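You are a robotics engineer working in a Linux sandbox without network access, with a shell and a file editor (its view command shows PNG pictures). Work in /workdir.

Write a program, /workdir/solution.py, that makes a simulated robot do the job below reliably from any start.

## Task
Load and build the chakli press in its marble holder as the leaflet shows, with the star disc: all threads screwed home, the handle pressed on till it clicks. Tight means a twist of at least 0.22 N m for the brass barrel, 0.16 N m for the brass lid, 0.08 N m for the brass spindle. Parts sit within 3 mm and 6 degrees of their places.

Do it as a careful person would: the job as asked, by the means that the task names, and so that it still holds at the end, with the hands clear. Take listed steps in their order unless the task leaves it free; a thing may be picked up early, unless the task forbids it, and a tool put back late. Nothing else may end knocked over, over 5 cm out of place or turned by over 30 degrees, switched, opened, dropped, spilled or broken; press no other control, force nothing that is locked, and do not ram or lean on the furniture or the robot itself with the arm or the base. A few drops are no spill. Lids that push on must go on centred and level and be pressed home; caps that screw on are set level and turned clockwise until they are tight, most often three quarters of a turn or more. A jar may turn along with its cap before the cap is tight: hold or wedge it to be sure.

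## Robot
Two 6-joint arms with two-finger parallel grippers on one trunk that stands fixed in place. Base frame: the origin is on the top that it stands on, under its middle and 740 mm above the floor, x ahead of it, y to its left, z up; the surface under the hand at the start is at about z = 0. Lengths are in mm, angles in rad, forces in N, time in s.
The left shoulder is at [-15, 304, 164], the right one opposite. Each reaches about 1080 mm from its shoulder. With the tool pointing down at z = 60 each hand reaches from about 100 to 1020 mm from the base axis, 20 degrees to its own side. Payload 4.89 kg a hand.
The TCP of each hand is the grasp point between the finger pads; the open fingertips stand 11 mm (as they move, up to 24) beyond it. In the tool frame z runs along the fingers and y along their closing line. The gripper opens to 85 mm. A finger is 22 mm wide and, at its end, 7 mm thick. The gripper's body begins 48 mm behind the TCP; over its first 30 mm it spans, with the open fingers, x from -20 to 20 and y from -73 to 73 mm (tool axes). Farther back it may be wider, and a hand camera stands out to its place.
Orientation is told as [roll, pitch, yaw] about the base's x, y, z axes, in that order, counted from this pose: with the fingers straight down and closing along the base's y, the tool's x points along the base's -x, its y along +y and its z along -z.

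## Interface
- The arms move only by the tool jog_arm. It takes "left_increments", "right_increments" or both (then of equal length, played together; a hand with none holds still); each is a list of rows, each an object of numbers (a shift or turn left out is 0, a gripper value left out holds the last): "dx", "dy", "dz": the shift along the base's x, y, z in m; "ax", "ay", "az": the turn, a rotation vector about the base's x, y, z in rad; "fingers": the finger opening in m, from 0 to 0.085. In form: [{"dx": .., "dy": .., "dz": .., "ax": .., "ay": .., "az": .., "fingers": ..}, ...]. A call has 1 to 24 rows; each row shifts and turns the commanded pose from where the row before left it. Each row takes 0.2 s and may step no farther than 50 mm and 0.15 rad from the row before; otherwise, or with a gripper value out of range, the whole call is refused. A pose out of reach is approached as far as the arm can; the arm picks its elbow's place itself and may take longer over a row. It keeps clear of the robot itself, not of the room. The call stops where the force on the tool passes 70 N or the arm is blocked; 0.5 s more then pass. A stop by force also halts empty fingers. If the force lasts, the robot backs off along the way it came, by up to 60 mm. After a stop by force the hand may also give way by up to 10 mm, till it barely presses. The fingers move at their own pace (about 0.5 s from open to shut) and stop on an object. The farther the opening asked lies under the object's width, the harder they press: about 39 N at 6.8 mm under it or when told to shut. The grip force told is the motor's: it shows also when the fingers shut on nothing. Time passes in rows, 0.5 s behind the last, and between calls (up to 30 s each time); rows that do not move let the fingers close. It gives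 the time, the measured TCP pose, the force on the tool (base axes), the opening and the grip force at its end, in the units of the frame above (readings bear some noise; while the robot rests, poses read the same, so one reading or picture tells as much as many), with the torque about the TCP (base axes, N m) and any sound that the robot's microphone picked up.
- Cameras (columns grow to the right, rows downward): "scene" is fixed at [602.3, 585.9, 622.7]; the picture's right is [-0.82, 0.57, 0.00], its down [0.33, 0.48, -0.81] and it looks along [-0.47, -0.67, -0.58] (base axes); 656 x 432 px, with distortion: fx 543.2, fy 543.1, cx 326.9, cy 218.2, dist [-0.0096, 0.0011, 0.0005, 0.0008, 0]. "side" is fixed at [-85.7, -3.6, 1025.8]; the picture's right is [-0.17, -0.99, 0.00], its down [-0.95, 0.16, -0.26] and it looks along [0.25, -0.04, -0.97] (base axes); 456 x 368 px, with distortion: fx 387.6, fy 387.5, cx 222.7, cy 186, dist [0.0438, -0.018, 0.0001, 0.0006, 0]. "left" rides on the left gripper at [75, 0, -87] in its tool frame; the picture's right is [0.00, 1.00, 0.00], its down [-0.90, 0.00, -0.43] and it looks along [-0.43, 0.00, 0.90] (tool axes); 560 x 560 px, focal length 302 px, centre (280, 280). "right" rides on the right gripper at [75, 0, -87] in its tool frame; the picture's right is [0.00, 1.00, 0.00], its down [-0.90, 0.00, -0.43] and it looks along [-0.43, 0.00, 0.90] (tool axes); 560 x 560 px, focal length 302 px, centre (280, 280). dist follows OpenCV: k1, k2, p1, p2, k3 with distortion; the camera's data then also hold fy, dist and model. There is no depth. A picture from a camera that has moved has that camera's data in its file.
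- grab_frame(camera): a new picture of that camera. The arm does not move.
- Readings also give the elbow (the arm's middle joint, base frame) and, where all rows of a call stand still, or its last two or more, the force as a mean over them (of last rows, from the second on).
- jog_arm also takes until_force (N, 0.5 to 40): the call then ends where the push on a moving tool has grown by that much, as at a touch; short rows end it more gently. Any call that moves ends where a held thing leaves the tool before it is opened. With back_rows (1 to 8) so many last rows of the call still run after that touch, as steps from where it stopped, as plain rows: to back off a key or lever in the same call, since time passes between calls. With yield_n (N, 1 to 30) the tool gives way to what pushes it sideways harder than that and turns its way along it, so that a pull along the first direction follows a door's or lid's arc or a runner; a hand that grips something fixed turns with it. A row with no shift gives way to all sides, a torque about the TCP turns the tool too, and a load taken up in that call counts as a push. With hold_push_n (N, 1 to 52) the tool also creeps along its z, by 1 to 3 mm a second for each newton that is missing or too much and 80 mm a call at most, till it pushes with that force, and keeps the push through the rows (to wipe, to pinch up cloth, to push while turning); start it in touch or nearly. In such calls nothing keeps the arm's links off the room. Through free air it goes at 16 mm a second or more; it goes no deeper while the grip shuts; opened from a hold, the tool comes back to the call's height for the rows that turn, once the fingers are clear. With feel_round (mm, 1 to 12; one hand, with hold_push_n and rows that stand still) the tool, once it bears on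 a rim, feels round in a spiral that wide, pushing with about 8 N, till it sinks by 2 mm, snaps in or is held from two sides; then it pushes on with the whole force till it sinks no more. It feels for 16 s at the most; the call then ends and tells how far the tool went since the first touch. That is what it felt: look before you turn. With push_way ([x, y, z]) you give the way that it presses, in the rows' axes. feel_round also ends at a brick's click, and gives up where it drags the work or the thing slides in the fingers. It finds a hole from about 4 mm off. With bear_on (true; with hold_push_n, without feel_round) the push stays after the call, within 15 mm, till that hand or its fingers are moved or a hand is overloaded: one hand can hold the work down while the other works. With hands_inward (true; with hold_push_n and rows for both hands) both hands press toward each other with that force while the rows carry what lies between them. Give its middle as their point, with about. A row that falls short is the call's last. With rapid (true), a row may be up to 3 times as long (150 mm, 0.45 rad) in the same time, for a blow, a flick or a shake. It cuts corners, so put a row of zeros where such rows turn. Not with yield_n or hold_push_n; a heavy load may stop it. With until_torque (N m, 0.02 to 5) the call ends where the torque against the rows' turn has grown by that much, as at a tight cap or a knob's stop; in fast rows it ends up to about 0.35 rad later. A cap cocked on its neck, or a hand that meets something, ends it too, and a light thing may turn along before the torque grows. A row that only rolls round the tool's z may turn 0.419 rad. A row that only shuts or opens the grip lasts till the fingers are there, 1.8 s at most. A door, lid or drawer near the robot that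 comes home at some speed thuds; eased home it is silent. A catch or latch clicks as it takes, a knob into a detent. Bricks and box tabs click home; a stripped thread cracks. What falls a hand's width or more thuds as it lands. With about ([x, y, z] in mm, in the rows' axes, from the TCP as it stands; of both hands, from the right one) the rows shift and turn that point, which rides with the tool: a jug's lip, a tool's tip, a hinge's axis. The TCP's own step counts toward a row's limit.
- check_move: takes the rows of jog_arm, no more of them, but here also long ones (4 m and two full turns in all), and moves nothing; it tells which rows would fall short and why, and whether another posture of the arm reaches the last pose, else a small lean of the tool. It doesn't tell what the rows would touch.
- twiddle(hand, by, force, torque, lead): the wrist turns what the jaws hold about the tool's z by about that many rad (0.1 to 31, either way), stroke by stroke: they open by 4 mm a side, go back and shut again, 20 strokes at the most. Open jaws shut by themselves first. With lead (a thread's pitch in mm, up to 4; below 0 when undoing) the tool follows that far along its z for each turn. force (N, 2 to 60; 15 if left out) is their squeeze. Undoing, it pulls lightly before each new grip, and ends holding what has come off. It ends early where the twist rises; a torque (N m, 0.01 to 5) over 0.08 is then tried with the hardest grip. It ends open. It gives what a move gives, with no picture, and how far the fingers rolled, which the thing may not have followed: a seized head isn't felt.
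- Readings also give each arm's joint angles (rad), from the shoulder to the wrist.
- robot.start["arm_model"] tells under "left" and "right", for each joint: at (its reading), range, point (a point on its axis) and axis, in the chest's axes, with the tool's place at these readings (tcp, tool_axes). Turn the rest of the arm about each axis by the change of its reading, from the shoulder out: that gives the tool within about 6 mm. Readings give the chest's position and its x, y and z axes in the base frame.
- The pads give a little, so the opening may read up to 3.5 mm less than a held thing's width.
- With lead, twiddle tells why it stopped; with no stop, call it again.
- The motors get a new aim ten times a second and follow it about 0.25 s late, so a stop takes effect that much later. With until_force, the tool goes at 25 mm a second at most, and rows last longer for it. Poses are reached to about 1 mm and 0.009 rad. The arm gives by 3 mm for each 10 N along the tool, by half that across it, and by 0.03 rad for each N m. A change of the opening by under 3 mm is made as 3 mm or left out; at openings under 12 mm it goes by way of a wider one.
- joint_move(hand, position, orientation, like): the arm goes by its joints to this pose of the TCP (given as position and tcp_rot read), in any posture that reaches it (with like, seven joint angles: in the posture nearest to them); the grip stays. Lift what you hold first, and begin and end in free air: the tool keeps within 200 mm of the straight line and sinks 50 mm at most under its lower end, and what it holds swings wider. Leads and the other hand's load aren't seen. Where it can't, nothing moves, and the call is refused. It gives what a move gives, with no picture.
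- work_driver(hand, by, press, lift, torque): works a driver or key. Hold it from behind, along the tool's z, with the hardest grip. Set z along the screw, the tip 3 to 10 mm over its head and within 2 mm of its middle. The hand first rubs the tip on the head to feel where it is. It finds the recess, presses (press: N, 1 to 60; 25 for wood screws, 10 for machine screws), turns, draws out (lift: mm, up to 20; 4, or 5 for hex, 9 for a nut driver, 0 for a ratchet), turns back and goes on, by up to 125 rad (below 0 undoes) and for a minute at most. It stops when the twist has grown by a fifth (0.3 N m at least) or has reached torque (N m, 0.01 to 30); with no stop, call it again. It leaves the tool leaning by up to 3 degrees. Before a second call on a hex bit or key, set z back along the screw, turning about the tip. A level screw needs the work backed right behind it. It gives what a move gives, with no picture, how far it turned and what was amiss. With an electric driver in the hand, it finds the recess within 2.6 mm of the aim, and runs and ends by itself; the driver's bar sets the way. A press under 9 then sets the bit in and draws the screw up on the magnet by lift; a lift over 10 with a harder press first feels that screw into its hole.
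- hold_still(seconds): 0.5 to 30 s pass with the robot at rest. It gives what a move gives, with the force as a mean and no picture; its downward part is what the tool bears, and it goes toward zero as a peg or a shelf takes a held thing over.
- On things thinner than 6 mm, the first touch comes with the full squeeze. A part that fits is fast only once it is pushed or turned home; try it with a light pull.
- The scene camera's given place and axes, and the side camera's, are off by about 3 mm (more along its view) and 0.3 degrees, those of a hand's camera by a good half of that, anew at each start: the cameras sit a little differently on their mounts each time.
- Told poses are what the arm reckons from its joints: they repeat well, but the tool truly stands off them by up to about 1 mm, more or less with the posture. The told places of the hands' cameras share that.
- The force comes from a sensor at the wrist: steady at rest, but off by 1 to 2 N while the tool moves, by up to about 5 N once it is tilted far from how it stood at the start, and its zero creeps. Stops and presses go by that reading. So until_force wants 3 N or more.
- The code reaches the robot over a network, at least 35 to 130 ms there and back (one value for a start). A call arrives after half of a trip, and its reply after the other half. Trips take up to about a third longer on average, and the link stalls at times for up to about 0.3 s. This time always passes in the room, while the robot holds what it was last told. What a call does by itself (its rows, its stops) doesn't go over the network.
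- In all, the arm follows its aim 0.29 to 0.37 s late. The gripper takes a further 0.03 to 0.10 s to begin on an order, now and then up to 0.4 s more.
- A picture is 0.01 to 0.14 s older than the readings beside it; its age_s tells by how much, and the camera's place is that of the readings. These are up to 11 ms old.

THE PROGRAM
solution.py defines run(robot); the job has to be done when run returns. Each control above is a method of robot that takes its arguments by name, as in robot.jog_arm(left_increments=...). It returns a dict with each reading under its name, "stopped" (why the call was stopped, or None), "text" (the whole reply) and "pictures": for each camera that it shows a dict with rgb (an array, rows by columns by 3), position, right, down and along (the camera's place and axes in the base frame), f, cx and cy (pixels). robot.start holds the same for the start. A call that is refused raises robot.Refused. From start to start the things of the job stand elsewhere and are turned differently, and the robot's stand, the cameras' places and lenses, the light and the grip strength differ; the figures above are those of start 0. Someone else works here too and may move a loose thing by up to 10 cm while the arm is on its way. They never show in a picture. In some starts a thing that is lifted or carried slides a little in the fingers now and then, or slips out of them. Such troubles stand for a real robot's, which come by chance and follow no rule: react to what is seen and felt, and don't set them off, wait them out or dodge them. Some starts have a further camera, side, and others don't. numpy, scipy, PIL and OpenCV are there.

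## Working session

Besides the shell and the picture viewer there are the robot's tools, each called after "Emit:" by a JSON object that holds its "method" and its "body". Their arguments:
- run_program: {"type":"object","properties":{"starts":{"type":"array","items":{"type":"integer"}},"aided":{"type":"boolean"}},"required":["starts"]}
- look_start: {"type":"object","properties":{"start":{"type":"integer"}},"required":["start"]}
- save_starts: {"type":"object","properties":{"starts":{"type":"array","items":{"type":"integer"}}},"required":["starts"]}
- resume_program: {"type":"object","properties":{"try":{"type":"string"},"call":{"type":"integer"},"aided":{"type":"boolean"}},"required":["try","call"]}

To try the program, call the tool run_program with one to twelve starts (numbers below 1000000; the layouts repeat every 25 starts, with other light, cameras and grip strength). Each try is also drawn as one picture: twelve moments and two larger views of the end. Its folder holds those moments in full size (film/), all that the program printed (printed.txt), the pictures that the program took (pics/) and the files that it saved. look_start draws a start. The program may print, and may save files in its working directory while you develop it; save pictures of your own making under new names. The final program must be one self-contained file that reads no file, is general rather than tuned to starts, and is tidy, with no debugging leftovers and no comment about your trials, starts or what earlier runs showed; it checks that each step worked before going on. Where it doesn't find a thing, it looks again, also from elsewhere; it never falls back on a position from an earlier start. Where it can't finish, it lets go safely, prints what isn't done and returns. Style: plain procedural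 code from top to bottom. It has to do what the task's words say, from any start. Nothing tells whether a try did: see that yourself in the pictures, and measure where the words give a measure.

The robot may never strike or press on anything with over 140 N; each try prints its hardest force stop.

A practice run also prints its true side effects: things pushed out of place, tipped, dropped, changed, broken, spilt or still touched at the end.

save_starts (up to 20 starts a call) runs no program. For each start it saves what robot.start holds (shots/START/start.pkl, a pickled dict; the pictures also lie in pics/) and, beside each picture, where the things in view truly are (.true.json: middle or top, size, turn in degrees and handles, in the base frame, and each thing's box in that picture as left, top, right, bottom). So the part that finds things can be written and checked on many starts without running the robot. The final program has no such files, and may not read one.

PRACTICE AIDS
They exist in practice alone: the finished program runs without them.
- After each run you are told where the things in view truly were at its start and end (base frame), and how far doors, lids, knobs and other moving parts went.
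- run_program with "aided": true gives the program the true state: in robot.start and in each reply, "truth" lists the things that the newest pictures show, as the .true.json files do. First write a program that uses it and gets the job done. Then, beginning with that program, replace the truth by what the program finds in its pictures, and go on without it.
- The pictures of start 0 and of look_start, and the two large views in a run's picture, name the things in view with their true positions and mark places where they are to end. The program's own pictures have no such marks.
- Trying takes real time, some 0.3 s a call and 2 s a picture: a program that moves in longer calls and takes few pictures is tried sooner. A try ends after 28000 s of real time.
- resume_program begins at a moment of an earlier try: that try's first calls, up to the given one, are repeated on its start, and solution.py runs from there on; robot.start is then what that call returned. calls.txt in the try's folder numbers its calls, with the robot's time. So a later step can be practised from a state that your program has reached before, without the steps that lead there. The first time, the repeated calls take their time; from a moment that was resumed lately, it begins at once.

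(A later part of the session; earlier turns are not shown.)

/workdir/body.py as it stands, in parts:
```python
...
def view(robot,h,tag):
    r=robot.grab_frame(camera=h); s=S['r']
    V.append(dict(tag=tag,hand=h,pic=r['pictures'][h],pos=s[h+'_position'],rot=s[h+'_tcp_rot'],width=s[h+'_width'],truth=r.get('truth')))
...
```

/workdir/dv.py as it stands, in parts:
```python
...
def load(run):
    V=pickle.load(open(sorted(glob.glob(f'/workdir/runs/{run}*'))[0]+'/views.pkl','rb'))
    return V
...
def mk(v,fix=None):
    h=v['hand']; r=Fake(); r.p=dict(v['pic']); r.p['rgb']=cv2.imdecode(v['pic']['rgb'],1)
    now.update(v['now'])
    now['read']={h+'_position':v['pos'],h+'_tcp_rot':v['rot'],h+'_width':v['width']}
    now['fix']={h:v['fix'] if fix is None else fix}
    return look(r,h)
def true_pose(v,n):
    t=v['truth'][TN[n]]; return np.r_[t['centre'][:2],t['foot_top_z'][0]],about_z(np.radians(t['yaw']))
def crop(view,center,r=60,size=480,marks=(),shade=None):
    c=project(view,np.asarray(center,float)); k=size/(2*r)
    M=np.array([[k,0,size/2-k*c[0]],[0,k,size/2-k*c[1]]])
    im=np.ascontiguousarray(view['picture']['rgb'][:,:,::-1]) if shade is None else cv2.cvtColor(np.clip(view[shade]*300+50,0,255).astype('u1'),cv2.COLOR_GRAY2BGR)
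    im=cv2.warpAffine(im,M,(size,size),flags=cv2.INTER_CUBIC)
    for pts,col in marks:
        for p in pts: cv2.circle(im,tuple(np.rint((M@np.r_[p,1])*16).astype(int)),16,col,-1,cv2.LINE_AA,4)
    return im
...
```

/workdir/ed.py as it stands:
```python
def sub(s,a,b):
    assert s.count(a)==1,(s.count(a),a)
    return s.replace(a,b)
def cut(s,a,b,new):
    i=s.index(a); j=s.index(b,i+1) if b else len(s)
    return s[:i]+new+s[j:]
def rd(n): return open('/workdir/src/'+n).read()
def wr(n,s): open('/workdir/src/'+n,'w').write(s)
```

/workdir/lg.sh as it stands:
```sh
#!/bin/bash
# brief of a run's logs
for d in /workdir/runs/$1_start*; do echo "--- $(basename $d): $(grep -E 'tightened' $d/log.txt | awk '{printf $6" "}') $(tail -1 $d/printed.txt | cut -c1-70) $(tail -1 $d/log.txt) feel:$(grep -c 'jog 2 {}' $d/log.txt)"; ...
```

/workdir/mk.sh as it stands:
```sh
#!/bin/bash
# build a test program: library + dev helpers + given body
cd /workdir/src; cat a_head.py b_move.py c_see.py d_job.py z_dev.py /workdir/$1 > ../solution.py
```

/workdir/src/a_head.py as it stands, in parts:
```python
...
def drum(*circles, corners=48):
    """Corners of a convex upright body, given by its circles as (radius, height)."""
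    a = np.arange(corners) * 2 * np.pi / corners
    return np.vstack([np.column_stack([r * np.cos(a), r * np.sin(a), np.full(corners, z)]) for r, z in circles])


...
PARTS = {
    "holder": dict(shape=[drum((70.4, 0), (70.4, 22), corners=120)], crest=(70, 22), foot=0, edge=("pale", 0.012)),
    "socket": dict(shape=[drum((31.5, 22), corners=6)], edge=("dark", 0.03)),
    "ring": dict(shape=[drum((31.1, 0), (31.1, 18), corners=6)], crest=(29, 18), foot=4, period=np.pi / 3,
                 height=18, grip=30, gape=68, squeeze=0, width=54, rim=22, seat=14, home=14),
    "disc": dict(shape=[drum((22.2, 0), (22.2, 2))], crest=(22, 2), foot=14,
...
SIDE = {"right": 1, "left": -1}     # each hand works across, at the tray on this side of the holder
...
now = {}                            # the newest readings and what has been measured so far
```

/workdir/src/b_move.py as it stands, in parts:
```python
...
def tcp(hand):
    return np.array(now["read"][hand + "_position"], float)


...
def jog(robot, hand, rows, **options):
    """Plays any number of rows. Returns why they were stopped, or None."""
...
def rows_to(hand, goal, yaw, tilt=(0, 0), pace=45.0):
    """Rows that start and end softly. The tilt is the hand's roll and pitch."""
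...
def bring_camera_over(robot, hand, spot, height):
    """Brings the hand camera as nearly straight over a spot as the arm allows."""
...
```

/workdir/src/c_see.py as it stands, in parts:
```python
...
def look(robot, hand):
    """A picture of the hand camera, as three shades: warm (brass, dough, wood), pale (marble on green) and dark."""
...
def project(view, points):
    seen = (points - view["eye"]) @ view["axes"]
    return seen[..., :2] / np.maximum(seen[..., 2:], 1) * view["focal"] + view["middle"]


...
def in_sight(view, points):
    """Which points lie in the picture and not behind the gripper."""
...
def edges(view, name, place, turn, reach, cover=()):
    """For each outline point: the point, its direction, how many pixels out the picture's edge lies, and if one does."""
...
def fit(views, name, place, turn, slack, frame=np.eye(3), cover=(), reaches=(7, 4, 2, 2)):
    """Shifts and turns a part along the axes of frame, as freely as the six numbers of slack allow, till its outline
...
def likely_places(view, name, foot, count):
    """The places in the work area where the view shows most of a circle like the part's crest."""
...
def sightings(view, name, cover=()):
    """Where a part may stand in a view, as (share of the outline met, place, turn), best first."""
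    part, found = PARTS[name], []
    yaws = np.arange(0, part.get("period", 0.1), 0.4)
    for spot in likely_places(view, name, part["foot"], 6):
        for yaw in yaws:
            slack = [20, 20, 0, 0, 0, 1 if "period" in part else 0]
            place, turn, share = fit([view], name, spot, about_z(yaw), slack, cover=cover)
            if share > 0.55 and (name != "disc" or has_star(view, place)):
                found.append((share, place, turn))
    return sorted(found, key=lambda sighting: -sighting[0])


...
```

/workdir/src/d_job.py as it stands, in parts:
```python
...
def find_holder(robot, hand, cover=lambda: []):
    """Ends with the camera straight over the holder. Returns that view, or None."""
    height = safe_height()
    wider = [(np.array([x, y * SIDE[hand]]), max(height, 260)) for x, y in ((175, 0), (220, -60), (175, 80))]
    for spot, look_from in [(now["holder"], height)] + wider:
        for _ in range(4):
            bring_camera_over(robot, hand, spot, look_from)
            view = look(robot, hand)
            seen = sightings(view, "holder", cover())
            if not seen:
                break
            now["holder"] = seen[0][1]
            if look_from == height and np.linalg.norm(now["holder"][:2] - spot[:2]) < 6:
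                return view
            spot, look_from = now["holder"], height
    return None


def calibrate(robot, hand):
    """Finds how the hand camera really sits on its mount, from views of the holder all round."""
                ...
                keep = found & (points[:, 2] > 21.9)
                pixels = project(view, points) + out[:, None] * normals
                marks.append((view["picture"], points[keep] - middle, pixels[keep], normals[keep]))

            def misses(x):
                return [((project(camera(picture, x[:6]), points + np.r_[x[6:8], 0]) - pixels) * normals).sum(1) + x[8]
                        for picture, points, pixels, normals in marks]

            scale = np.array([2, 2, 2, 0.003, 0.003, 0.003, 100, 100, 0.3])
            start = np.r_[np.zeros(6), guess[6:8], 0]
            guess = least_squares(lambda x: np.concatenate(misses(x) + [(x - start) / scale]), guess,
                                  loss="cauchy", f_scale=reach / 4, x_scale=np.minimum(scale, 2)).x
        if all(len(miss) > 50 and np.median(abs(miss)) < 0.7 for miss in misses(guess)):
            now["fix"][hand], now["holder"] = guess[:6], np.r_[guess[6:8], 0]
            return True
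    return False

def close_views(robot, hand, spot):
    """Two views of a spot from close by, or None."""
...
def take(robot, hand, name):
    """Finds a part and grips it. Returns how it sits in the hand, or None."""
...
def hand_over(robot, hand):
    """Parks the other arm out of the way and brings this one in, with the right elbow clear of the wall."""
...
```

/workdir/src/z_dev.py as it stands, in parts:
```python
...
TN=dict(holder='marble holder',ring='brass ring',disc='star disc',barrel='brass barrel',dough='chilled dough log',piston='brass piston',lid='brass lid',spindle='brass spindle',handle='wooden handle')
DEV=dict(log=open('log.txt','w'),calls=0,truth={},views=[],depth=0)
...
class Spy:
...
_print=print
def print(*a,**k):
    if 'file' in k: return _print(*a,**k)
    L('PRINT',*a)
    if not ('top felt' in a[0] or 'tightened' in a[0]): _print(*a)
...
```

Emit:
{"method": "run_program", "body": {"starts": [5,8,9,12,15,16,17,19,20,22,23,24], "aided": true}}

```text
start 5: the program ran to its end; ended at 727 s after 462 calls; force stops 0; side effects: none; picture: runs/029_start5/film.png
truly, at the start (base frame, mm): marble holder middle [174.0, -14.0, 11.0], turned -111.0 degrees; brass ring middle [235.0, 267.0, 13.0], turned -86.0 degrees; star disc middle [130.0, 217.0, 15.0], turned -86.0 degrees; chilled dough log middle [238.0, -172.0, 32.0], turned -85.0 degrees; brass piston middle [161.0, -178.0, 16.0], turned -85.0 degrees; brass barrel middle [242.0, 180.0, 47.0], turned -86.0 degrees; brass lid middle [165.0, -268.0, 16.0], turned -85.0 degrees; brass spindle middle [245.0, -265.0, 45.0], turned -85.0 degrees; wooden handle middle [87.0, -232.0, 13.0], turned -85.0 degrees; press leaflet middle [480.0, -27.0, 133.0], turned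 -95.0 degrees
truly, at the end (base frame, mm): marble holder middle [174.0, -14.0, 11.0], turned -112.0 degrees; brass ring middle [174.0, -14.0, 23.0], turned -111.0 degrees; star disc middle [174.0, -15.0, 18.0], turned -75.0 degrees; chilled dough log middle [173.0, -14.0, 47.0], turned -80.0 degrees; brass piston middle [173.0, -13.0, 87.0], turned -80.0 degrees; brass barrel middle [174.0, -14.0, 61.0], turned -93.0 degrees; brass lid middle [174.0, -14.0, 106.0], turned -81.0 degrees; brass spindle middle [174.0, -14.0, 145.0], turned -83.0 degrees; wooden handle middle [174.0, -14.0, 183.0], turned -111.0 degrees; ribbon disc middle [109.0, 160.0, 15.0], turned -86.0 degrees; spindle tray middle [167.0, -226.0, 13.0], turned -85.0 degrees; press leaflet middle [480.0, -27.0, 133.0], turned -95.0 degrees; disc tray middle [176.0, 220.0, 7.0], turned -86.0 degrees; sev disc middle [101.0, 270.0, 15.0], turned -86.0 degrees
The press is loaded and built.

start 8: the program ran to its end; ended at 264 s after 172 calls; force stops 0; side effects: none; picture: runs/029_start8/film.png
truly, at the start (base frame, mm): marble holder middle [152.0, -25.0, 11.0], turned -94.0 degrees; brass ring middle [180.0, 269.0, 13.0], turned -90.0 degrees; star disc middle [71.0, 227.0, 15.0], turned -90.0 degrees; chilled dough log middle [188.0, -169.0, 32.0], turned -84.0 degrees; brass piston middle [111.0, -177.0, 16.0], turned -84.0 degrees; brass barrel middle [180.0, 182.0, 47.0], turned -90.0 degrees; brass lid middle [117.0, -267.0, 16.0], turned -84.0 degrees; brass spindle middle [197.0, -262.0, 45.0], turned -84.0 degrees; wooden handle middle [38.0, -232.0, 13.0], turned -84.0 degrees; press leaflet middle [402.0, 3.0, 133.0], turned -96.0 degrees; spindle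 tray middle [118.0, -224.0, 13.0], turned -84.0 degrees
truly, at the end (base frame, mm): marble holder middle [152.0, -25.0, 11.0], turned -94.0 degrees; brass ring middle [152.0, -25.0, 23.0], turned -96.0 degrees; star disc middle [152.0, -26.0, 18.0], turned -92.0 degrees; chilled dough log middle [188.0, -169.0, 32.0], turned -84.0 degrees; brass piston middle [111.0, -177.0, 16.0], turned -84.0 degrees; brass barrel middle [152.0, -25.0, 61.0], turned -101.0 degrees; brass lid middle [117.0, -267.0, 16.0], turned -84.0 degrees; brass spindle middle [197.0, -262.0, 45.0], turned -84.0 degrees; wooden handle middle [38.0, -232.0, 13.0], turned -84.0 degrees; spindle tray middle [118.0, -224.0, 13.0], turned -84.0 degrees; press leaflet middle [402.0, 3.0, 133.0], turned -96.0 degrees; ribbon disc middle [46.0, 172.0, 15.0], turned -90.0 degrees; disc tray middle [118.0, 227.0, 7.0], turned -90.0 degrees; sev disc middle [46.0, 282.0, 15.0], turned -90.0 degrees
Stopped at the dough: the holder was not found. Not done: dough, piston, lid, spindle, handle.

start 9: the program ran to its end; ended at 661 s after 421 calls; force stops 0; side effects: none; picture: runs/029_start9/film.png
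truly, at the start (base frame, mm): marble holder middle [136.0, 11.0, 11.0], turned -92.0 degrees; brass ring middle [187.0, 266.0, 13.0], turned -89.0 degrees; star disc middle [78.0, 223.0, 15.0], turned -89.0 degrees; chilled dough log middle [197.0, -171.0, 32.0], turned -91.0 degrees; brass piston middle [120.0, -169.0, 16.0], turned -91.0 degrees; brass barrel middle [188.0, 179.0, 47.0], turned -89.0 degrees; brass lid middle [115.0, -259.0, 16.0], turned -91.0 degrees; brass spindle middle [195.0, -264.0, 45.0], turned -91.0 degrees; wooden handle middle [41.0, -215.0, 13.0], turned -91.0 degrees; press leaflet middle [400.0, 6.0, 133.0], turned -92.0 degrees; spindle tray middle [121.0, -217.0, 13.0], turned -91.0 degrees
truly, at the end (base frame, mm): marble holder middle [136.0, 12.0, 11.0], turned -93.0 degrees; brass ring middle [136.0, 12.0, 23.0], turned -95.0 degrees; star disc middle [136.0, 12.0, 18.0], turned -95.0 degrees; chilled dough log middle [136.0, 12.0, 47.0], turned -92.0 degrees; brass piston middle [136.0, 12.0, 87.0], turned -93.0 degrees; brass barrel middle [136.0, 12.0, 61.0], turned -102.0 degrees; brass lid middle [136.0, 12.0, 106.0], turned -93.0 degrees; brass spindle middle [136.0, 12.0, 145.0], turned -92.0 degrees; wooden handle middle [136.0, 12.0, 183.0], turned -92.0 degrees; ribbon disc middle [54.0, 168.0, 15.0], turned -89.0 degrees; press leaflet middle [400.0, 6.0, 133.0], turned -92.0 degrees; disc tray middle [125.0, 224.0, 7.0], turned -89.0 degrees; spindle tray middle [121.0, -217.0, 13.0], turned -91.0 degrees; sev disc middle [53.0, 278.0, 15.0], turned -89.0 degrees
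The press is loaded and built.

start 12: the program ran to its end; ended at 690 s after 428 calls; force stops 0; side effects: none; picture: runs/029_start12/film.png
truly, at the start (base frame, mm): marble holder middle [151.0, -10.0, 11.0], turned -100.0 degrees; brass ring middle [166.0, 287.0, 13.0], turned -84.0 degrees; star disc middle [62.0, 234.0, 15.0], turned -84.0 degrees; chilled dough log middle [196.0, -185.0, 32.0], turned -87.0 degrees; brass piston middle [120.0, -190.0, 16.0], turned -87.0 degrees; brass barrel middle [175.0, 200.0, 47.0], turned -84.0 degrees; brass lid middle [122.0, -280.0, 16.0], turned -87.0 degrees; brass spindle middle [202.0, -278.0, 45.0], turned -87.0 degrees; wooden handle middle [45.0, -242.0, 13.0], turned -87.0 degrees; press leaflet middle [421.0, -19.0, 133.0], turned -85.0 degrees; spindle tray middle [124.0, -237.0, 13.0], turned -87.0 degrees
truly, at the end (base frame, mm): marble holder middle [151.0, -10.0, 11.0], turned -101.0 degrees; brass ring middle [152.0, -10.0, 23.0], turned -100.0 degrees; star disc middle [151.0, -11.0, 18.0], turned -82.0 degrees; chilled dough log middle [152.0, -11.0, 47.0], turned -79.0 degrees; brass piston middle [151.0, -10.0, 87.0], turned -83.0 degrees; brass barrel middle [152.0, -10.0, 61.0], turned -93.0 degrees; brass lid middle [152.0, -10.0, 106.0], turned -86.0 degrees; brass spindle middle [152.0, -10.0, 145.0], turned -77.0 degrees; wooden handle middle [152.0, -10.0, 183.0], turned -99.0 degrees; press leaflet middle [421.0, -19.0, 133.0], turned -85.0 degrees; ribbon disc middle [43.0, 177.0, 15.0], turned -84.0 degrees; spindle tray middle [124.0, -237.0, 13.0], turned -87.0 degrees; disc tray middle [109.0, 239.0, 7.0], turned -84.0 degrees; sev disc middle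 [32.0, 286.0, 15.0], turned -84.0 degrees
The press is loaded and built.

start 15: the program ran to its end; ended at 678 s after 429 calls; force stops 0; side effects: none; picture: runs/029_start15/film.png
truly, at the start (base frame, mm): marble holder middle [183.0, 6.0, 11.0], turned -96.0 degrees; brass ring middle [245.0, 268.0, 13.0], turned -89.0 degrees; star disc middle [137.0, 224.0, 15.0], turned -89.0 degrees; chilled dough log middle [256.0, -171.0, 32.0], turned -91.0 degrees; brass piston middle [179.0, -170.0, 16.0], turned -91.0 degrees; brass barrel middle [246.0, 181.0, 47.0], turned -89.0 degrees; brass lid middle [175.0, -260.0, 16.0], turned -91.0 degrees; brass spindle middle [255.0, -264.0, 45.0], turned -91.0 degrees; wooden handle middle [100.0, -217.0, 13.0], turned -91.0 degrees; press leaflet middle [482.0, 23.0, 133.0], turned -92.0 degrees; spindle tray middle [180.0, -218.0, 13.0], turned -91.0 degrees
truly, at the end (base frame, mm): marble holder middle [183.0, 6.0, 11.0], turned -96.0 degrees; brass ring middle [183.0, 5.0, 23.0], turned -96.0 degrees; star disc middle [184.0, 6.0, 18.0], turned -89.0 degrees; chilled dough log middle [182.0, 6.0, 47.0], turned -88.0 degrees; brass piston middle [183.0, 5.0, 87.0], turned -89.0 degrees; brass barrel middle [183.0, 5.0, 61.0], turned -99.0 degrees; brass lid middle [183.0, 5.0, 106.0], turned -90.0 degrees; brass spindle middle [183.0, 5.0, 145.0], turned -89.0 degrees; wooden handle middle [183.0, 5.0, 183.0], turned -96.0 degrees; ribbon disc middle [113.0, 169.0, 15.0], turned -89.0 degrees; press leaflet middle [482.0, 23.0, 133.0], turned -92.0 degrees; disc tray middle [184.0, 225.0, 7.0], turned -89.0 degrees; spindle tray middle [180.0, -218.0, 13.0], turned -91.0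 degrees; sev disc middle [111.0, 279.0, 15.0], turned -89.0 degrees
The press is loaded and built.

start 16: the program ran to its end; ended at 33 s after 28 calls; force stops 0; side effects: none; picture: runs/029_start16/film.png
truly, at the start (base frame, mm): marble holder middle [151.0, -13.0, 11.0], turned -72.0 degrees; brass ring middle [181.0, 266.0, 13.0], turned -88.0 degrees; star disc middle [74.0, 221.0, 15.0], turned -88.0 degrees; chilled dough log middle [209.0, -179.0, 32.0], turned -95.0 degrees; brass piston middle [133.0, -172.0, 16.0], turned -95.0 degrees; brass barrel middle [184.0, 179.0, 47.0], turned -88.0 degrees; brass lid middle [122.0, -262.0, 16.0], turned -95.0 degrees; brass spindle middle [202.0, -271.0, 45.0], turned -95.0 degrees; wooden handle middle [51.0, -214.0, 13.0], turned -95.0 degrees; press leaflet middle [433.0, 8.0, 133.0], turned -90.0 degrees
truly, at the end (base frame, mm): marble holder middle [151.0, -13.0, 11.0], turned -72.0 degrees; brass ring middle [181.0, 266.0, 13.0], turned -88.0 degrees; star disc middle [74.0, 221.0, 15.0], turned -88.0 degrees; chilled dough log middle [209.0, -179.0, 32.0], turned -95.0 degrees; brass piston middle [133.0, -172.0, 16.0], turned -95.0 degrees; brass barrel middle [184.0, 179.0, 47.0], turned -88.0 degrees; brass lid middle [122.0, -262.0, 16.0], turned -95.0 degrees; brass spindle middle [202.0, -271.0, 45.0], turned -95.0 degrees; wooden handle middle [51.0, -214.0, 13.0], turned -95.0 degrees; ribbon disc middle [51.0, 165.0, 15.0], turned -88.0 degrees; disc tray middle [121.0, 222.0, 7.0], turned -88.0 degrees; sev disc middle [47.0, 275.0, 15.0], turned -88.0 degrees; press leaflet middle [433.0, 8.0, 133.0], turned -90.0 degrees; spindle tray middle [131.0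, -220.0, 13.0], turned -95.0 degrees
Stopped at the ring: the holder was not found. Not done: ring, disc, barrel, dough, piston, lid, spindle, handle.

start 17: the program ran to its end; ended at 33 s after 29 calls; force stops 0; side effects: none; picture: runs/029_start17/film.png
truly, at the start (base frame, mm): marble holder middle [169.0, 6.0, 11.0], turned -84.0 degrees; brass ring middle [237.0, 263.0, 13.0], turned -95.0 degrees; star disc middle [124.0, 231.0, 15.0], turned -95.0 degrees; chilled dough log middle [261.0, -200.0, 32.0], turned -96.0 degrees; brass piston middle [184.0, -192.0, 16.0], turned -96.0 degrees; brass barrel middle [229.0, 177.0, 47.0], turned -95.0 degrees; brass lid middle [171.0, -281.0, 16.0], turned -96.0 degrees; brass spindle middle [250.0, -293.0, 45.0], turned -96.0 degrees; wooden handle middle [101.0, -231.0, 13.0], turned -96.0 degrees; press leaflet middle [484.0, 4.0, 133.0], turned -87.0 degrees; spindle tray middle [181.0, -240.0, 13.0], turned -96.0 degrees
truly, at the end (base frame, mm): marble holder middle [169.0, 6.0, 11.0], turned -84.0 degrees; brass ring middle [237.0, 263.0, 13.0], turned -95.0 degrees; star disc middle [124.0, 231.0, 15.0], turned -95.0 degrees; chilled dough log middle [261.0, -200.0, 32.0], turned -96.0 degrees; brass piston middle [184.0, -192.0, 16.0], turned -96.0 degrees; brass barrel middle [229.0, 177.0, 47.0], turned -95.0 degrees; brass lid middle [171.0, -281.0, 16.0], turned -96.0 degrees; brass spindle middle [250.0, -293.0, 45.0], turned -96.0 degrees; wooden handle middle [101.0, -231.0, 13.0], turned -96.0 degrees; ribbon disc middle [95.0, 178.0, 15.0], turned -95.0 degrees; disc tray middle [171.0, 227.0, 7.0], turned -95.0 degrees; sev disc middle [104.0, 288.0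, 15.0], turned -95.0 degrees; press leaflet middle [484.0, 4.0, 133.0], turned -87.0 degrees; spindle tray middle [181.0, -240.0, 13.0], turned -96.0 degrees; napkin middle [315.0, 493.0, 20.0], its own corners [[324.0, 507.0, 1.0], [218.0, 437.0, 3.0], [215.0, 533.0, 8.0], [319.0, 468.0, 54.0]], 19% lying open
Stopped at the ring: the holder was not found. Not done: ring, disc, barrel, dough, piston, lid, spindle, handle.

start 19: the program ran to its end; ended at 661 s after 433 calls; force stops 0; side effects: none; picture: runs/029_start19/film.png
truly, at the start (base frame, mm): marble holder middle [200.0, -11.0, 11.0], turned -129.0 degrees; brass ring middle [242.0, 270.0, 13.0], turned -88.0 degrees; star disc middle [135.0, 224.0, 15.0], turned -88.0 degrees; chilled dough log middle [259.0, -188.0, 32.0], turned -94.0 degrees; brass piston middle [182.0, -183.0, 16.0], turned -94.0 degrees; brass barrel middle [246.0, 183.0, 47.0], turned -88.0 degrees; brass lid middle [174.0, -273.0, 16.0], turned -94.0 degrees; brass spindle middle [253.0, -281.0, 45.0], turned -94.0 degrees; wooden handle middle [101.0, -226.0, 13.0], turned -94.0 degrees; press leaflet middle [463.0, -4.0, 133.0], turned -91.0 degrees; spindle tray middle [181.0, -231.0, 13.0], turned -94.0 degrees
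truly, at the end (base frame, mm): marble holder middle [201.0, -11.0, 11.0], turned -129.0 degrees; brass ring middle [201.0, -11.0, 23.0], turned -71.0 degrees; star disc middle [200.0, -12.0, 18.0], turned -90.0 degrees; chilled dough log middle [201.0, -12.0, 47.0], turned -95.0 degrees; brass piston middle [200.0, -12.0, 87.0], turned -101.0 degrees; brass barrel middle [201.0, -11.0, 61.0], turned -101.0 degrees; brass lid middle [201.0, -11.0, 106.0], turned -111.0 degrees; brass spindle middle [201.0, -11.0, 145.0], turned -94.0 degrees; wooden handle middle [201.0, -11.0, 183.0], turned -69.0 degrees; press leaflet middle [463.0, -4.0, 133.0], turned -91.0 degrees; ribbon disc middle [112.0, 168.0, 15.0], turned -88.0 degrees; spindle tray middle [181.0, -231.0, 13.0], turned -94.0 degrees; disc tray middle [182.0, 226.0, 7.0], turned -88.0 degrees; sev disc middle [108.0, 278.0, 15.0], turned -88.0 degrees
The press is loaded and built.

start 20: the program ran to its end; ended at 257 s after 171 calls; force stops 0; side effects: none; picture: runs/029_start20/film.png
truly, at the start (base frame, mm): marble holder middle [172.0, 21.0, 11.0], turned -109.0 degrees; brass ring middle [225.0, 263.0, 13.0], turned -90.0 degrees; star disc middle [116.0, 220.0, 15.0], turned -90.0 degrees; chilled dough log middle [267.0, -184.0, 32.0], turned -89.0 degrees; brass piston middle [190.0, -185.0, 16.0], turned -89.0 degrees; brass barrel middle [225.0, 176.0, 47.0], turned -90.0 degrees; brass lid middle [188.0, -275.0, 16.0], turned -89.0 degrees; brass spindle middle [268.0, -277.0, 45.0], turned -89.0 degrees; wooden handle middle [112.0, -234.0, 13.0], turned -89.0 degrees; press leaflet middle [474.0, 1.0, 133.0], turned -84.0 degrees; spindle tray middle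 [192.0, -233.0, 13.0], turned -89.0 degrees
truly, at the end (base frame, mm): marble holder middle [172.0, 21.0, 11.0], turned -109.0 degrees; brass ring middle [172.0, 21.0, 23.0], turned -111.0 degrees; star disc middle [173.0, 21.0, 18.0], turned -93.0 degrees; chilled dough log middle [267.0, -184.0, 32.0], turned -89.0 degrees; brass piston middle [190.0, -185.0, 16.0], turned -89.0 degrees; brass barrel middle [172.0, 21.0, 61.0], turned -99.0 degrees; brass lid middle [188.0, -275.0, 16.0], turned -89.0 degrees; brass spindle middle [268.0, -277.0, 45.0], turned -89.0 degrees; wooden handle middle [112.0, -234.0, 13.0], turned -89.0 degrees; spindle tray middle [192.0, -233.0, 13.0], turned -89.0 degrees; ribbon disc middle [91.0, 165.0, 15.0], turned -90.0 degrees; press leaflet middle [474.0, 1.0, 133.0], turned -84.0 degrees; disc tray middle [163.0, 220.0, 7.0], turned -90.0 degrees; sev disc middle [91.0, 275.0, 15.0], turned -90.0 degrees
Stopped at the dough: the holder was not found. Not done: dough, piston, lid, spindle, handle.

start 22: the program ran to its end; ended at 238 s after 171 calls; force stops 0; side effects: none; picture: runs/029_start22/film.png
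truly, at the start (base frame, mm): marble holder middle [147.0, 28.0, 11.0], turned -107.0 degrees; brass ring middle [180.0, 269.0, 13.0], turned -90.0 degrees; star disc middle [71.0, 227.0, 15.0], turned -90.0 degrees; chilled dough log middle [218.0, -184.0, 32.0], turned -98.0 degrees; brass piston middle [142.0, -173.0, 16.0], turned -98.0 degrees; brass barrel middle [180.0, 182.0, 47.0], turned -90.0 degrees; brass lid middle [126.0, -261.0, 16.0], turned -98.0 degrees; brass spindle middle [204.0, -276.0, 45.0], turned -98.0 degrees; wooden handle middle [57.0, -209.0, 13.0], turned -98.0 degrees; press leaflet middle [424.0, -17.0, 133.0], turned -86.0 degrees; spindle tray middle [137.0, -220.0, 13.0], turned -98.0 degrees
truly, at the end (base frame, mm): marble holder middle [147.0, 28.0, 11.0], turned -107.0 degrees; brass ring middle [147.0, 28.0, 23.0], turned -109.0 degrees; star disc middle [147.0, 27.0, 18.0], turned -92.0 degrees; chilled dough log middle [218.0, -184.0, 32.0], turned -98.0 degrees; brass piston middle [142.0, -173.0, 16.0], turned -98.0 degrees; brass barrel middle [147.0, 28.0, 61.0], turned -101.0 degrees; brass lid middle [126.0, -261.0, 16.0], turned -98.0 degrees; brass spindle middle [204.0, -276.0, 45.0], turned -98.0 degrees; wooden handle middle [57.0, -209.0, 13.0], turned -98.0 degrees; spindle tray middle [137.0, -220.0, 13.0], turned -98.0 degrees; ribbon disc middle [46.0, 172.0, 15.0], turned -90.0 degrees; press leaflet middle [424.0, -17.0, 133.0], turned -86.0 degrees; disc tray middle [118.0, 227.0, 7.0], turned -90.0 degrees; sev disc middle [46.0, 282.0, 15.0], turned -90.0 degrees
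Stopped at the dough: the holder was not found. Not done: dough, piston, lid, spindle, handle.

start 23: the program ran to its end; ended at 675 s after 424 calls; force stops 0; side effects: none; picture: runs/029_start23/film.png
truly, at the start (base frame, mm): marble holder middle [152.0, 13.0, 11.0], turned -65.0 degrees; brass ring middle [180.0, 269.0, 13.0], turned -90.0 degrees; star disc middle [71.0, 227.0, 15.0], turned -90.0 degrees; chilled dough log middle [219.0, -185.0, 32.0], turned -90.0 degrees; brass piston middle [142.0, -185.0, 16.0], turned -90.0 degrees; brass barrel middle [180.0, 182.0, 47.0], turned -90.0 degrees; brass lid middle [139.0, -275.0, 16.0], turned -90.0 degrees; brass spindle middle [219.0, -278.0, 45.0], turned -90.0 degrees; wooden handle middle [64.0, -233.0, 13.0], turned -90.0 degrees; press leaflet middle [411.0, 2.0, 133.0], turned -88.0 degrees; spindle tray middle [144.0, -233.0, 13.0], turned -90.0 degrees
truly, at the end (base frame, mm): marble holder middle [152.0, 12.0, 11.0], turned -66.0 degrees; brass ring middle [152.0, 12.0, 23.0], turned -66.0 degrees; star disc middle [151.0, 12.0, 18.0], turned -94.0 degrees; chilled dough log middle [152.0, 12.0, 47.0], turned -89.0 degrees; brass piston middle [152.0, 12.0, 87.0], turned -89.0 degrees; brass barrel middle [152.0, 12.0, 61.0], turned -101.0 degrees; brass lid middle [152.0, 12.0, 106.0], turned -91.0 degrees; brass spindle middle [152.0, 12.0, 145.0], turned -89.0 degrees; wooden handle middle [152.0, 12.0, 183.0], turned -66.0 degrees; press leaflet middle [411.0, 2.0, 133.0], turned -88.0 degrees; ribbon disc middle [46.0, 172.0, 15.0], turned -90.0 degrees; disc tray middle [118.0, 227.0, 7.0], turned -90.0 degrees; spindle tray middle [144.0,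 -233.0, 13.0], turned -90.0 degrees; sev disc middle [46.0, 282.0, 15.0], turned -90.0 degrees
The press is loaded and built.

start 24: the program ran to its end; ended at 678 s after 426 calls; force stops 0; side effects: none; picture: runs/029_start24/film.png
truly, at the start (base frame, mm): marble holder middle [178.0, 7.0, 11.0], turned -104.0 degrees; brass ring middle [221.0, 272.0, 13.0], turned -91.0 degrees; star disc middle [111.0, 231.0, 15.0], turned -91.0 degrees; chilled dough log middle [250.0, -195.0, 32.0], turned -93.0 degrees; brass piston middle [173.0, -191.0, 16.0], turned -93.0 degrees; brass barrel middle [220.0, 185.0, 47.0], turned -91.0 degrees; brass lid middle [166.0, -281.0, 16.0], turned -93.0 degrees; brass spindle middle [245.0, -288.0, 45.0], turned -93.0 degrees; wooden handle middle [93.0, -235.0, 13.0], turned -93.0 degrees; press leaflet middle [458.0, 16.0, 133.0], turned -87.0 degrees; spindle tray middle [173.0, -239.0, 13.0], turned -93.0 degrees
truly, at the end (base frame, mm): marble holder middle [179.0, 7.0, 11.0], turned -105.0 degrees; brass ring middle [179.0, 7.0, 23.0], turned -107.0 degrees; star disc middle [179.0, 7.0, 18.0], turned -94.0 degrees; chilled dough log middle [180.0, 8.0, 47.0], turned -95.0 degrees; brass piston middle [180.0, 7.0, 87.0], turned -95.0 degrees; brass barrel middle [179.0, 7.0, 61.0], turned -108.0 degrees; brass lid middle [179.0, 7.0, 106.0], turned -95.0 degrees; brass spindle middle [179.0, 7.0, 145.0], turned -94.0 degrees; wooden handle middle [179.0, 7.0, 183.0], turned -104.0 degrees; ribbon disc middle [86.0, 176.0, 15.0], turned -91.0 degrees; press leaflet middle [458.0, 16.0, 133.0], turned -87.0 degrees; disc tray middle [158.0, 231.0, 7.0], turned -91.0 degrees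; spindle tray middle [173.0, -239.0, 13.0], turned -93.0 degrees; sev disc middle [87.0, 286.0, 15.0], turned -91.0 degrees
The press is loaded and built.
```

```bash
cd /workdir; ./lg.sh 029 6; for s in 16 17; do cut -c1-150 runs/029_start$s/log.txt | head -8; done; for s in 8 20 22; do tail -9 runs/029_start$s/log.txt | cut -c1-150 | head -5; done
```

```text
--- 029_start12: 0.36 0.37 0.25  The press is loaded and built. [428] END t 689.7 feel:1
[42] follow_slide True NOTE slide ring foot0 [ -0.26 0. -30.2 ] foot [ -0.26 0. -32.11] TRUE (([ 0.7, -0.8, -32.9]), 0) p[151.3, 64.3, 139.9] w54.1 g39.8
--- 029_start15: 0.38 0.33 0.34  The press is loaded and built. [429] END t 677.5 feel:3
[402] follow_slide True NOTE slide handle foot0 [ 0.61 -0. -28.16] foot [ 0.61 -0. -28.16] TRUE (([ 0.23, 0.45, -25.7 ]), 0) p[182.5, -69.8, 233.7] w22.1 g36.6
--- 029_start16:  Stopped at the ring: the holder was not found. Not done: ring, disc, b [28] END t 32.6 feel:0
[27] calibrate False [0. 0. 0.] [0. 0. 0.] [149.49 -14.23 -0. ] TRUE ([151.0, -13.0, 11.0], -72.0, 0, [0.0, 22.0])
--- 029_start17:  Stopped at the ring: the holder was not found. Not done: ring, disc, b [29] END t 32.5 feel:0
[28] calibrate False [0. 0. 0.] [0. 0. 0.] [170.45 8.92 -0. ] TRUE ([169.0, 6.0, 11.0], -84.0, 0, [0.0, 22.0])
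--- 029_start19: 0.42 0.47 0.24  The press is loaded and built. [433] END t 661.2 feel:2
--- 029_start20: 0.38  Stopped at the dough: the holder was not found. Not done: dough, pisto [171] END t 256.6 feel:0
[170] calibrate False [0. 0. 0.] [0. 0. 0.] [172.12 19.34 -0. ] TRUE ([172.0, 21.0, 11.0], -109.0, 0, [0.0, 22.0])
--- 029_start22: 0.41  Stopped at the dough: the holder was not found. Not done: dough, pisto [171] END t 237.7 feel:0
[170] calibrate False [0. 0. 0.] [0. 0. 0.] [145.04 25.82 -0. ] TRUE ([147.0, 28.0, 11.0], -107.0, 0, [0.0, 22.0])
--- 029_start23: 0.36 0.44 0.20  The press is loaded and built. [424] END t 674.8 feel:0
--- 029_start24: 0.40 0.36 0.31  The press is loaded and built. [426] END t 678.0 feel:2
[41] follow_slide True NOTE slide ring foot0 [ 0.33 -0. -30.3 ] foot [ 0.33 -0. -33.39] TRUE (([ -0.45, 0.35, -34.3 ]), 0) p[179.3, 82.4, 140.3] w54.0 g32.4
[103] follow_slide True NOTE slide barrel foot0 [ 0.31 -0. -76.6 ] foot [ 0.31 -0. -78.17] TRUE (([ -0.97, 0.43, -78.2 ]), 0) p[179.5, 82.9, 135.7] w44.8 g32.1
--- 029_start5: 0.37 0.29 0.26  The press is loaded and built. [462] END t 727.1 feel:3
[38] jog 6 {'dz': 0.0177} p[234.9, 266.5, 111.9] w0.0 g28.8 the held thing left the tool; 
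[42] follow_slide False NOTE slide ring foot0 [ -0.44 -0. -30.2 ] foot [ -0.44 -0. -30.2 ] TRUE (([ 204.9 , -61.01, -136.8 ]), 0) p[173.9, 60.4, 140.1] w0.0 g28.7
[412] !!MOVED wooden handle [87.0, -232.0, 13.0] -85.0 -> [145.0, -227.0, 13.0] -83.0 0 [4.0, 22.0]
--- 029_start8: 0.42  Stopped at the dough: the holder was not found. Not done: dough, pisto [172] END t 263.6 feel:0
[73] follow_slide True NOTE slide disc foot0 [ 0.6 0. -18.64] foot [ 0.6 0. -18.64] TRUE (([ 1.46, 0.36, -16.31]), 2) p[151.4, 49.5, 135.3] w43.9 g22.0
[171] calibrate False [0. 0. 0.] [0. 0. 0.] [150.89 -27.57 -0. ] TRUE ([152.0, -25.0, 11.0], -94.0, 0, [0.0, 22.0])
--- 029_start9: 0.44 0.38 0.40  The press is loaded and built. [421] END t 661.0 feel:1
[211] follow_slide True NOTE slide piston foot0 [ -0.92 -0. -37.4 ] foot [ -0.92 -0. -39.05] TRUE (([ -0.75, 0.45, -37.1 ]), 0) p[136.6, -63.7, 161.1] w15.9 g31.5
[9]  sightings holder [] TRUE ([151.0, -13.0, 11.0], -72.0, 0, [0.0, 22.0])
[12]  sightings holder [(1.0, [149.4, -13.7], 0.0)] TRUE ([151.0, -13.0, 11.0], -72.0, 0, [0.0, 22.0])
[15]  sightings holder [] TRUE ([151.0, -13.0, 11.0], -72.0, 0, [0.0, 22.0])
[18]  sightings holder [(1.0, [149.7, -14.7], -0.0)] TRUE ([151.0, -13.0, 11.0], -72.0, 0, [0.0, 22.0])
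[21]  sightings holder [] TRUE ([151.0, -13.0, 11.0], -72.0, 0, [0.0, 22.0])
[24]  sightings holder [(1.0, [149.5, -14.2], -0.0)] TRUE ([151.0, -13.0, 11.0], -72.0, 0, [0.0, 22.0])
[27]  sightings holder [] TRUE ([151.0, -13.0, 11.0], -72.0, 0, [0.0, 22.0])
[27] calibrate False [0. 0. 0.] [0. 0. 0.] [149.49 -14.23  -0.  ] TRUE ([151.0, -13.0, 11.0], -72.0, 0, [0.0, 22.0])
[10]  sightings holder [] TRUE ([169.0, 6.0, 11.0], -84.0, 0, [0.0, 22.0])
[13]  sightings holder [(1.0, [170.5, 8.5], 0.0)] TRUE ([169.0, 6.0, 11.0], -84.0, 0, [0.0, 22.0])
[16]  sightings holder [] TRUE ([169.0, 6.0, 11.0], -84.0, 0, [0.0, 22.0])
[19]  sightings holder [(1.0, [170.9, 7.7], 0.0)] TRUE ([169.0, 6.0, 11.0], -84.0, 0, [0.0, 22.0])
[22]  sightings holder [] TRUE ([169.0, 6.0, 11.0], -84.0, 0, [0.0, 22.0])
[25]  sightings holder [(1.0, [170.5, 8.9], 0.0)] TRUE ([169.0, 6.0, 11.0], -84.0, 0, [0.0, 22.0])
[28]  sightings holder [] TRUE ([169.0, 6.0, 11.0], -84.0, 0, [0.0, 22.0])
[28] calibrate False [0. 0. 0.] [0. 0. 0.] [170.45   8.92  -0.  ] TRUE ([169.0, 6.0, 11.0], -84.0, 0, [0.0, 22.0])
[156]  sightings holder [(1.0, [151.0, -26.9], 0.0)] TRUE ([152.0, -25.0, 11.0], -94.0, 0, [0.0, 22.0])
[159]  sightings holder [] TRUE ([152.0, -25.0, 11.0], -94.0, 0, [0.0, 22.0])
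[162]  sightings holder [(1.0, [151.0, -26.6], -0.0), (1.0, [151.0, -26.6], -0.0)] TRUE ([152.0, -25.0, 11.0], -94.0, 0, [0.0, 22.0])
[165]  sightings holder [] TRUE ([152.0, -25.0, 11.0], -94.0, 0, [0.0, 22.0])
[168]  sightings holder [(1.0, [150.9, -27.6], 0.0)] TRUE ([152.0, -25.0, 11.0], -94.0, 0, [0.0, 22.0])
[155]  sightings holder [(1.0, [172.3, 18.3], -0.0)] TRUE ([172.0, 21.0, 11.0], -109.0, 0, [0.0, 22.0])
[158]  sightings holder [] TRUE ([172.0, 21.0, 11.0], -109.0, 0, [0.0, 22.0])
[161]  sightings holder [(1.0, [172.7, 19.1], 0.0)] TRUE ([172.0, 21.0, 11.0], -109.0, 0, [0.0, 22.0])
[164]  sightings holder [] TRUE ([172.0, 21.0, 11.0], -109.0, 0, [0.0, 22.0])
[167]  sightings holder [(0.94, [172.1, 19.3], 0.0)] TRUE ([172.0, 21.0, 11.0], -109.0, 0, [0.0, 22.0])
[155]  sightings holder [(0.98, [145.0, 25.2], -0.0)] TRUE ([147.0, 28.0, 11.0], -107.0, 0, [0.0, 22.0])
[158]  sightings holder [] TRUE ([147.0, 28.0, 11.0], -107.0, 0, [0.0, 22.0])
[161]  sightings holder [(0.99, [146.1, 26.3], -0.0), (0.99, [146.1, 26.3], -0.0)] TRUE ([147.0, 28.0, 11.0], -107.0, 0, [0.0, 22.0])
[164]  sightings holder [] TRUE ([147.0, 28.0, 11.0], -107.0, 0, [0.0, 22.0])
[167]  sightings holder [(0.76, [145.0, 25.8], 0.0)] TRUE ([147.0, 28.0, 11.0], -107.0, 0, [0.0, 22.0])
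```

```bash
cd /workdir && cat > t8.py <<'E'
from dv import *
ims=[]
for run,k in (('029_start16',0),('029_start17',0),('029_start8',-4),('029_start20',-4),('029_start22',-4)):
    V=load(run); v=V[k]; view=mk(v); p,t=true_pose(v,'holder')
    a=crop(view,p+[0,0,22],140,350); b=crop(view,p+[0,0,22],140,350,shade='pale'); 
    b=cv2.cvtColor(np.clip((cv2.cvtColor(b,cv2.COLOR_BGR2GRAY).astype(float)-50)*5+128,0,255).astype('u1'),cv2.COLOR_GRAY2BGR)
    ims.append(np.vstack([a,b]))
    rgb=view['picture']['rgb']
    def at(r,z): 
        uv=project(view,drum((r,z))+p); ok=in_sight(view,drum((r,z))+p); uv=np.rint(uv[ok]).astype(int); return np.median(rgb[uv[:,1],uv[:,0]],0)
    print(run,at(60,22),at(90,0))
cv2.imwrite('v/a.png',np.hstack(ims))
E
python3 t8.py
```

```text
029_start16 [141. 142. 138.] [105. 125. 114.]
029_start17 [151.5 150.5 140.5] [113. 132. 117.]
029_start8 [158.5 155.5 147.5] [ 99.  113.5 101.5]
029_start20 [149. 140. 130.] [ 98. 108.  95.]
029_start22 [169. 158. 143.] [ 99.  109.5  94.5]
```

View /workdir/v/a.png

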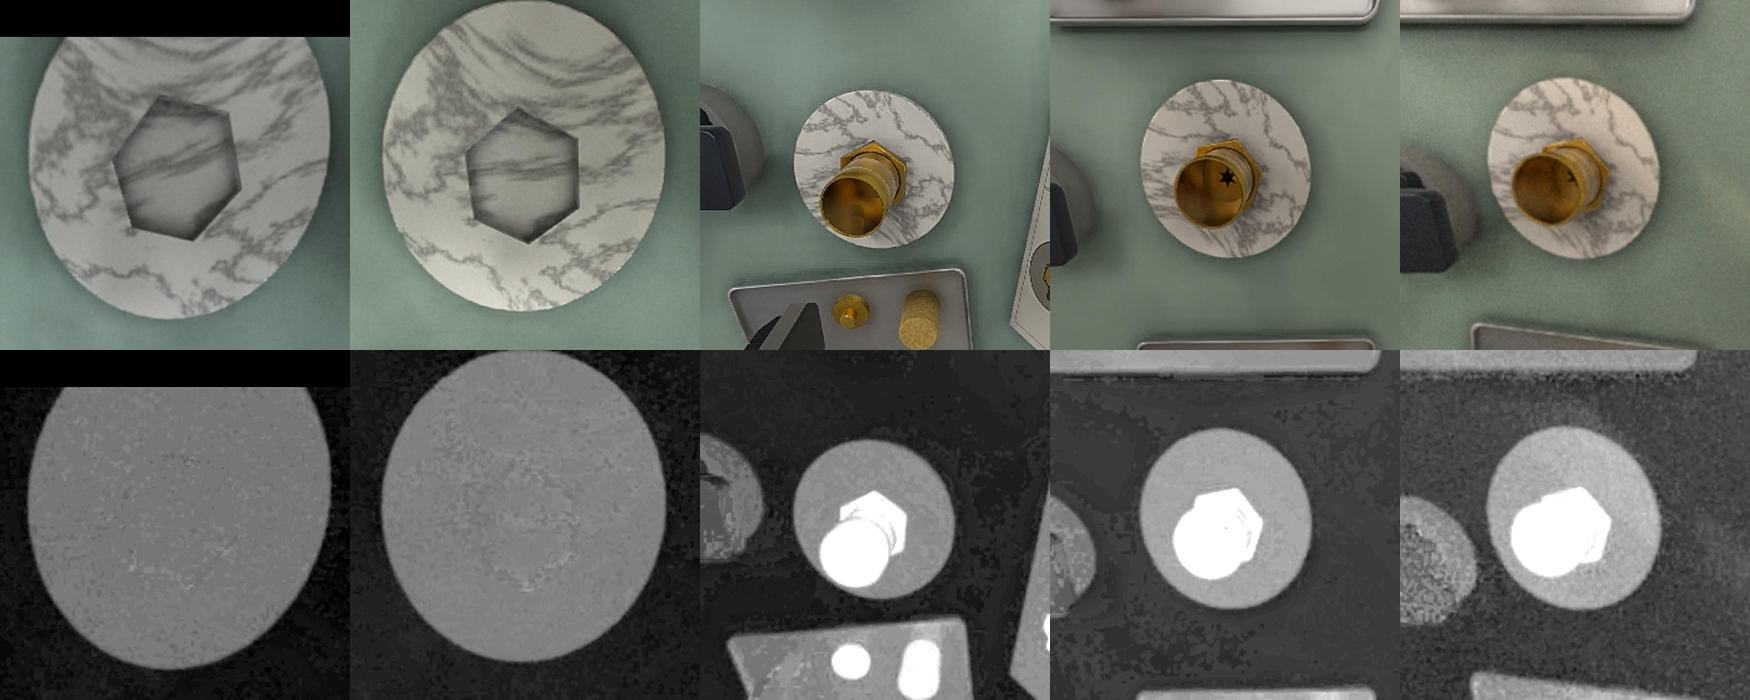

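```bash
cd /workdir && cat > t8.py <<'E'
from dv import *
for run,k in (('029_start16',0),('029_start17',0),('029_start8',-1),('029_start20',-1),('029_start22',-1),('029_start9',0)):
    V=load(run); v=V[k]; view=mk(v); p,t=true_pose(v,'holder')
    print(run,v['pos'],likely_places(view,'holder',0,3),p)
    pl,t,sh=fit([view],'holder',p,np.eye(3),[20,20,0,0,0,0])
    P,n,out,found=edges(view,'holder',pl,t,2); print('  ',pl,sh,found.mean(),np.percentile(out,[10,50,90]))
E
python3 t8.py
```

```text
029_start16 [174.8, 75.5, 135.1] [array([150., -14.,   0.]), array([144., 232.,   0.]), array([220., 232.,   0.])] [151. -13.   0.]
   [149.99 -14.49  -0.  ] 0.5268817204301075 0.9530685920577617 [-3.14 -1.75 -0.94]
029_start17 [175.0, 75.7, 136.0] [array([170.,   8.,   0.]), array([274., 228.,   0.]), array([228., 234.,   0.])] [169.   6.   0.]
   [170.01   8.8   -0.  ] 0.03783783783783784 0.9945945945945946 [-2.64 -2.4  -2.  ]
029_start8 [151.5, -103.6, 149.4] [array([150., -26.,   0.]), array([ 144., -194.,    0.]), array([ 166., -190.,    0.])] [152. -25.   0.]
   [151.01 -27.06  -0.  ] 0.32051282051282054 1.0 [-2.26 -2.   -1.72]
029_start20 [172.9, -56.0, 149.6] [array([172.,  18.,   0.]), array([ 140., -244.,    0.]), array([ 172., -224.,    0.])] [172.  21.   0.]
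   [172.19  18.51  -0.  ] 0.37770897832817335 1.0 [-2.24 -1.98 -1.64]
029_start22 [145.1, -49.0, 149.2] [array([144.,  26.,   0.]), array([ 180., -236.,    0.]), array([ 188., -196.,    0.])] [147.  28.   0.]
   [144.89  25.36  -0.  ] 0.603125 0.96875 [-2.39 -1.75 -1.16]
029_start9 [174.9, 74.8, 135.4] [array([134.,  14.,   0.]), array([150., 240.,   0.]), array([178., 238.,   0.])] [136.  11.   0.]
   [134.27  13.31  -0.  ] 1.0 1.0 [-0.31 -0.01  0.27]
```

```bash
cd /workdir && cat > e4.py <<'E'
from ed import *
s=rd('c_see.py')
s=sub(s,"slack = [20, 20, 0, 0, 0, 1 if","slack = [20, 20, 8, 0, 0, 1 if")
wr('c_see.py',s)
s=rd('d_job.py')
s=sub(s,'now["holder"] = seen[0][1]\n','now["holder"] = seen[0][1] * [1, 1, 0]\n')
s=sub(s,"scale = np.array([2, 2, 2, 0.003,","scale = np.array([2, 2, 4, 0.003,")
wr('d_job.py',s)
E
python3 e4.py && cat > tb.py <<'E'

def run(robot):
    robot=Spy(robot); now.update(read=robot.start, fix={hand: np.zeros(6) for hand in SIDE}, holder=np.array([175.0, 0.0, 0.0]),top=22, carry=None)
    rng=np.random.default_rng(int(abs(robot.start['truth'][0]['centre'][0]*7+robot.start['truth'][0]['centre'][1])))
    try:
      for h,names in (('right',('ring','disc','barrel')),('left',('dough','piston','lid','spindle','handle'))):
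        hand_over(robot,h); calibrate(robot,h)
        for n in names:
            DEV['part']=n; hold=take(robot,h,n)
            if hold is None: _print(n,'not taken'); continue
            z=max({'barrel':50,'dough':124,'piston':124,'lid':124,'spindle':138,'handle':206}.get(n,110)-hold['foot'][2],135)
            count=int((z-tcp(h)[2])/25)+2; up=[{'dz':(z-tcp(h)[2])/count/1000} for _ in range(count)]
            if rng.random()<0.3:
                up[rng.integers(2,count)]['fingers']=PARTS[n]['gape']/1000; jog(robot,h,up); w='lift'
            else:
                jog(robot,h,up); rows=rows_to(h,np.r_[now['holder'][:2]+[0,75*SIDE[h]*rng.random()],z],SIDE[h]*1.571)
                k=rng.integers(0,len(rows)); rows[k]['fingers']=PARTS[n]['gape']/1000; jog(robot,h,rows); w=f'{k}/{len(rows)}'
            jog(robot,h,[{}]*5)
            for x,y,z in ((160,190,240),(170,20,300)):
                bring_camera_over(robot,h,np.array([x,y*SIDE[h]]),z); wide(robot,h)
            t=DEV['truth'][TN[n]]; _print(n,w,[t[k] for k in t if k not in('name','box','size')])
            c=np.array(t['centre'])
            if c[0]<330 and abs(c[1])<400 and c[1]*SIDE[h]>-40 and c[2]>0: close_views(robot,h,c)
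    finally: pickle.dump(DEV['views'],open('views.pkl','wb'))
def wide(robot,h): look(robot,h)
E
./mk.sh tb.py
```

```text
(no output)
```

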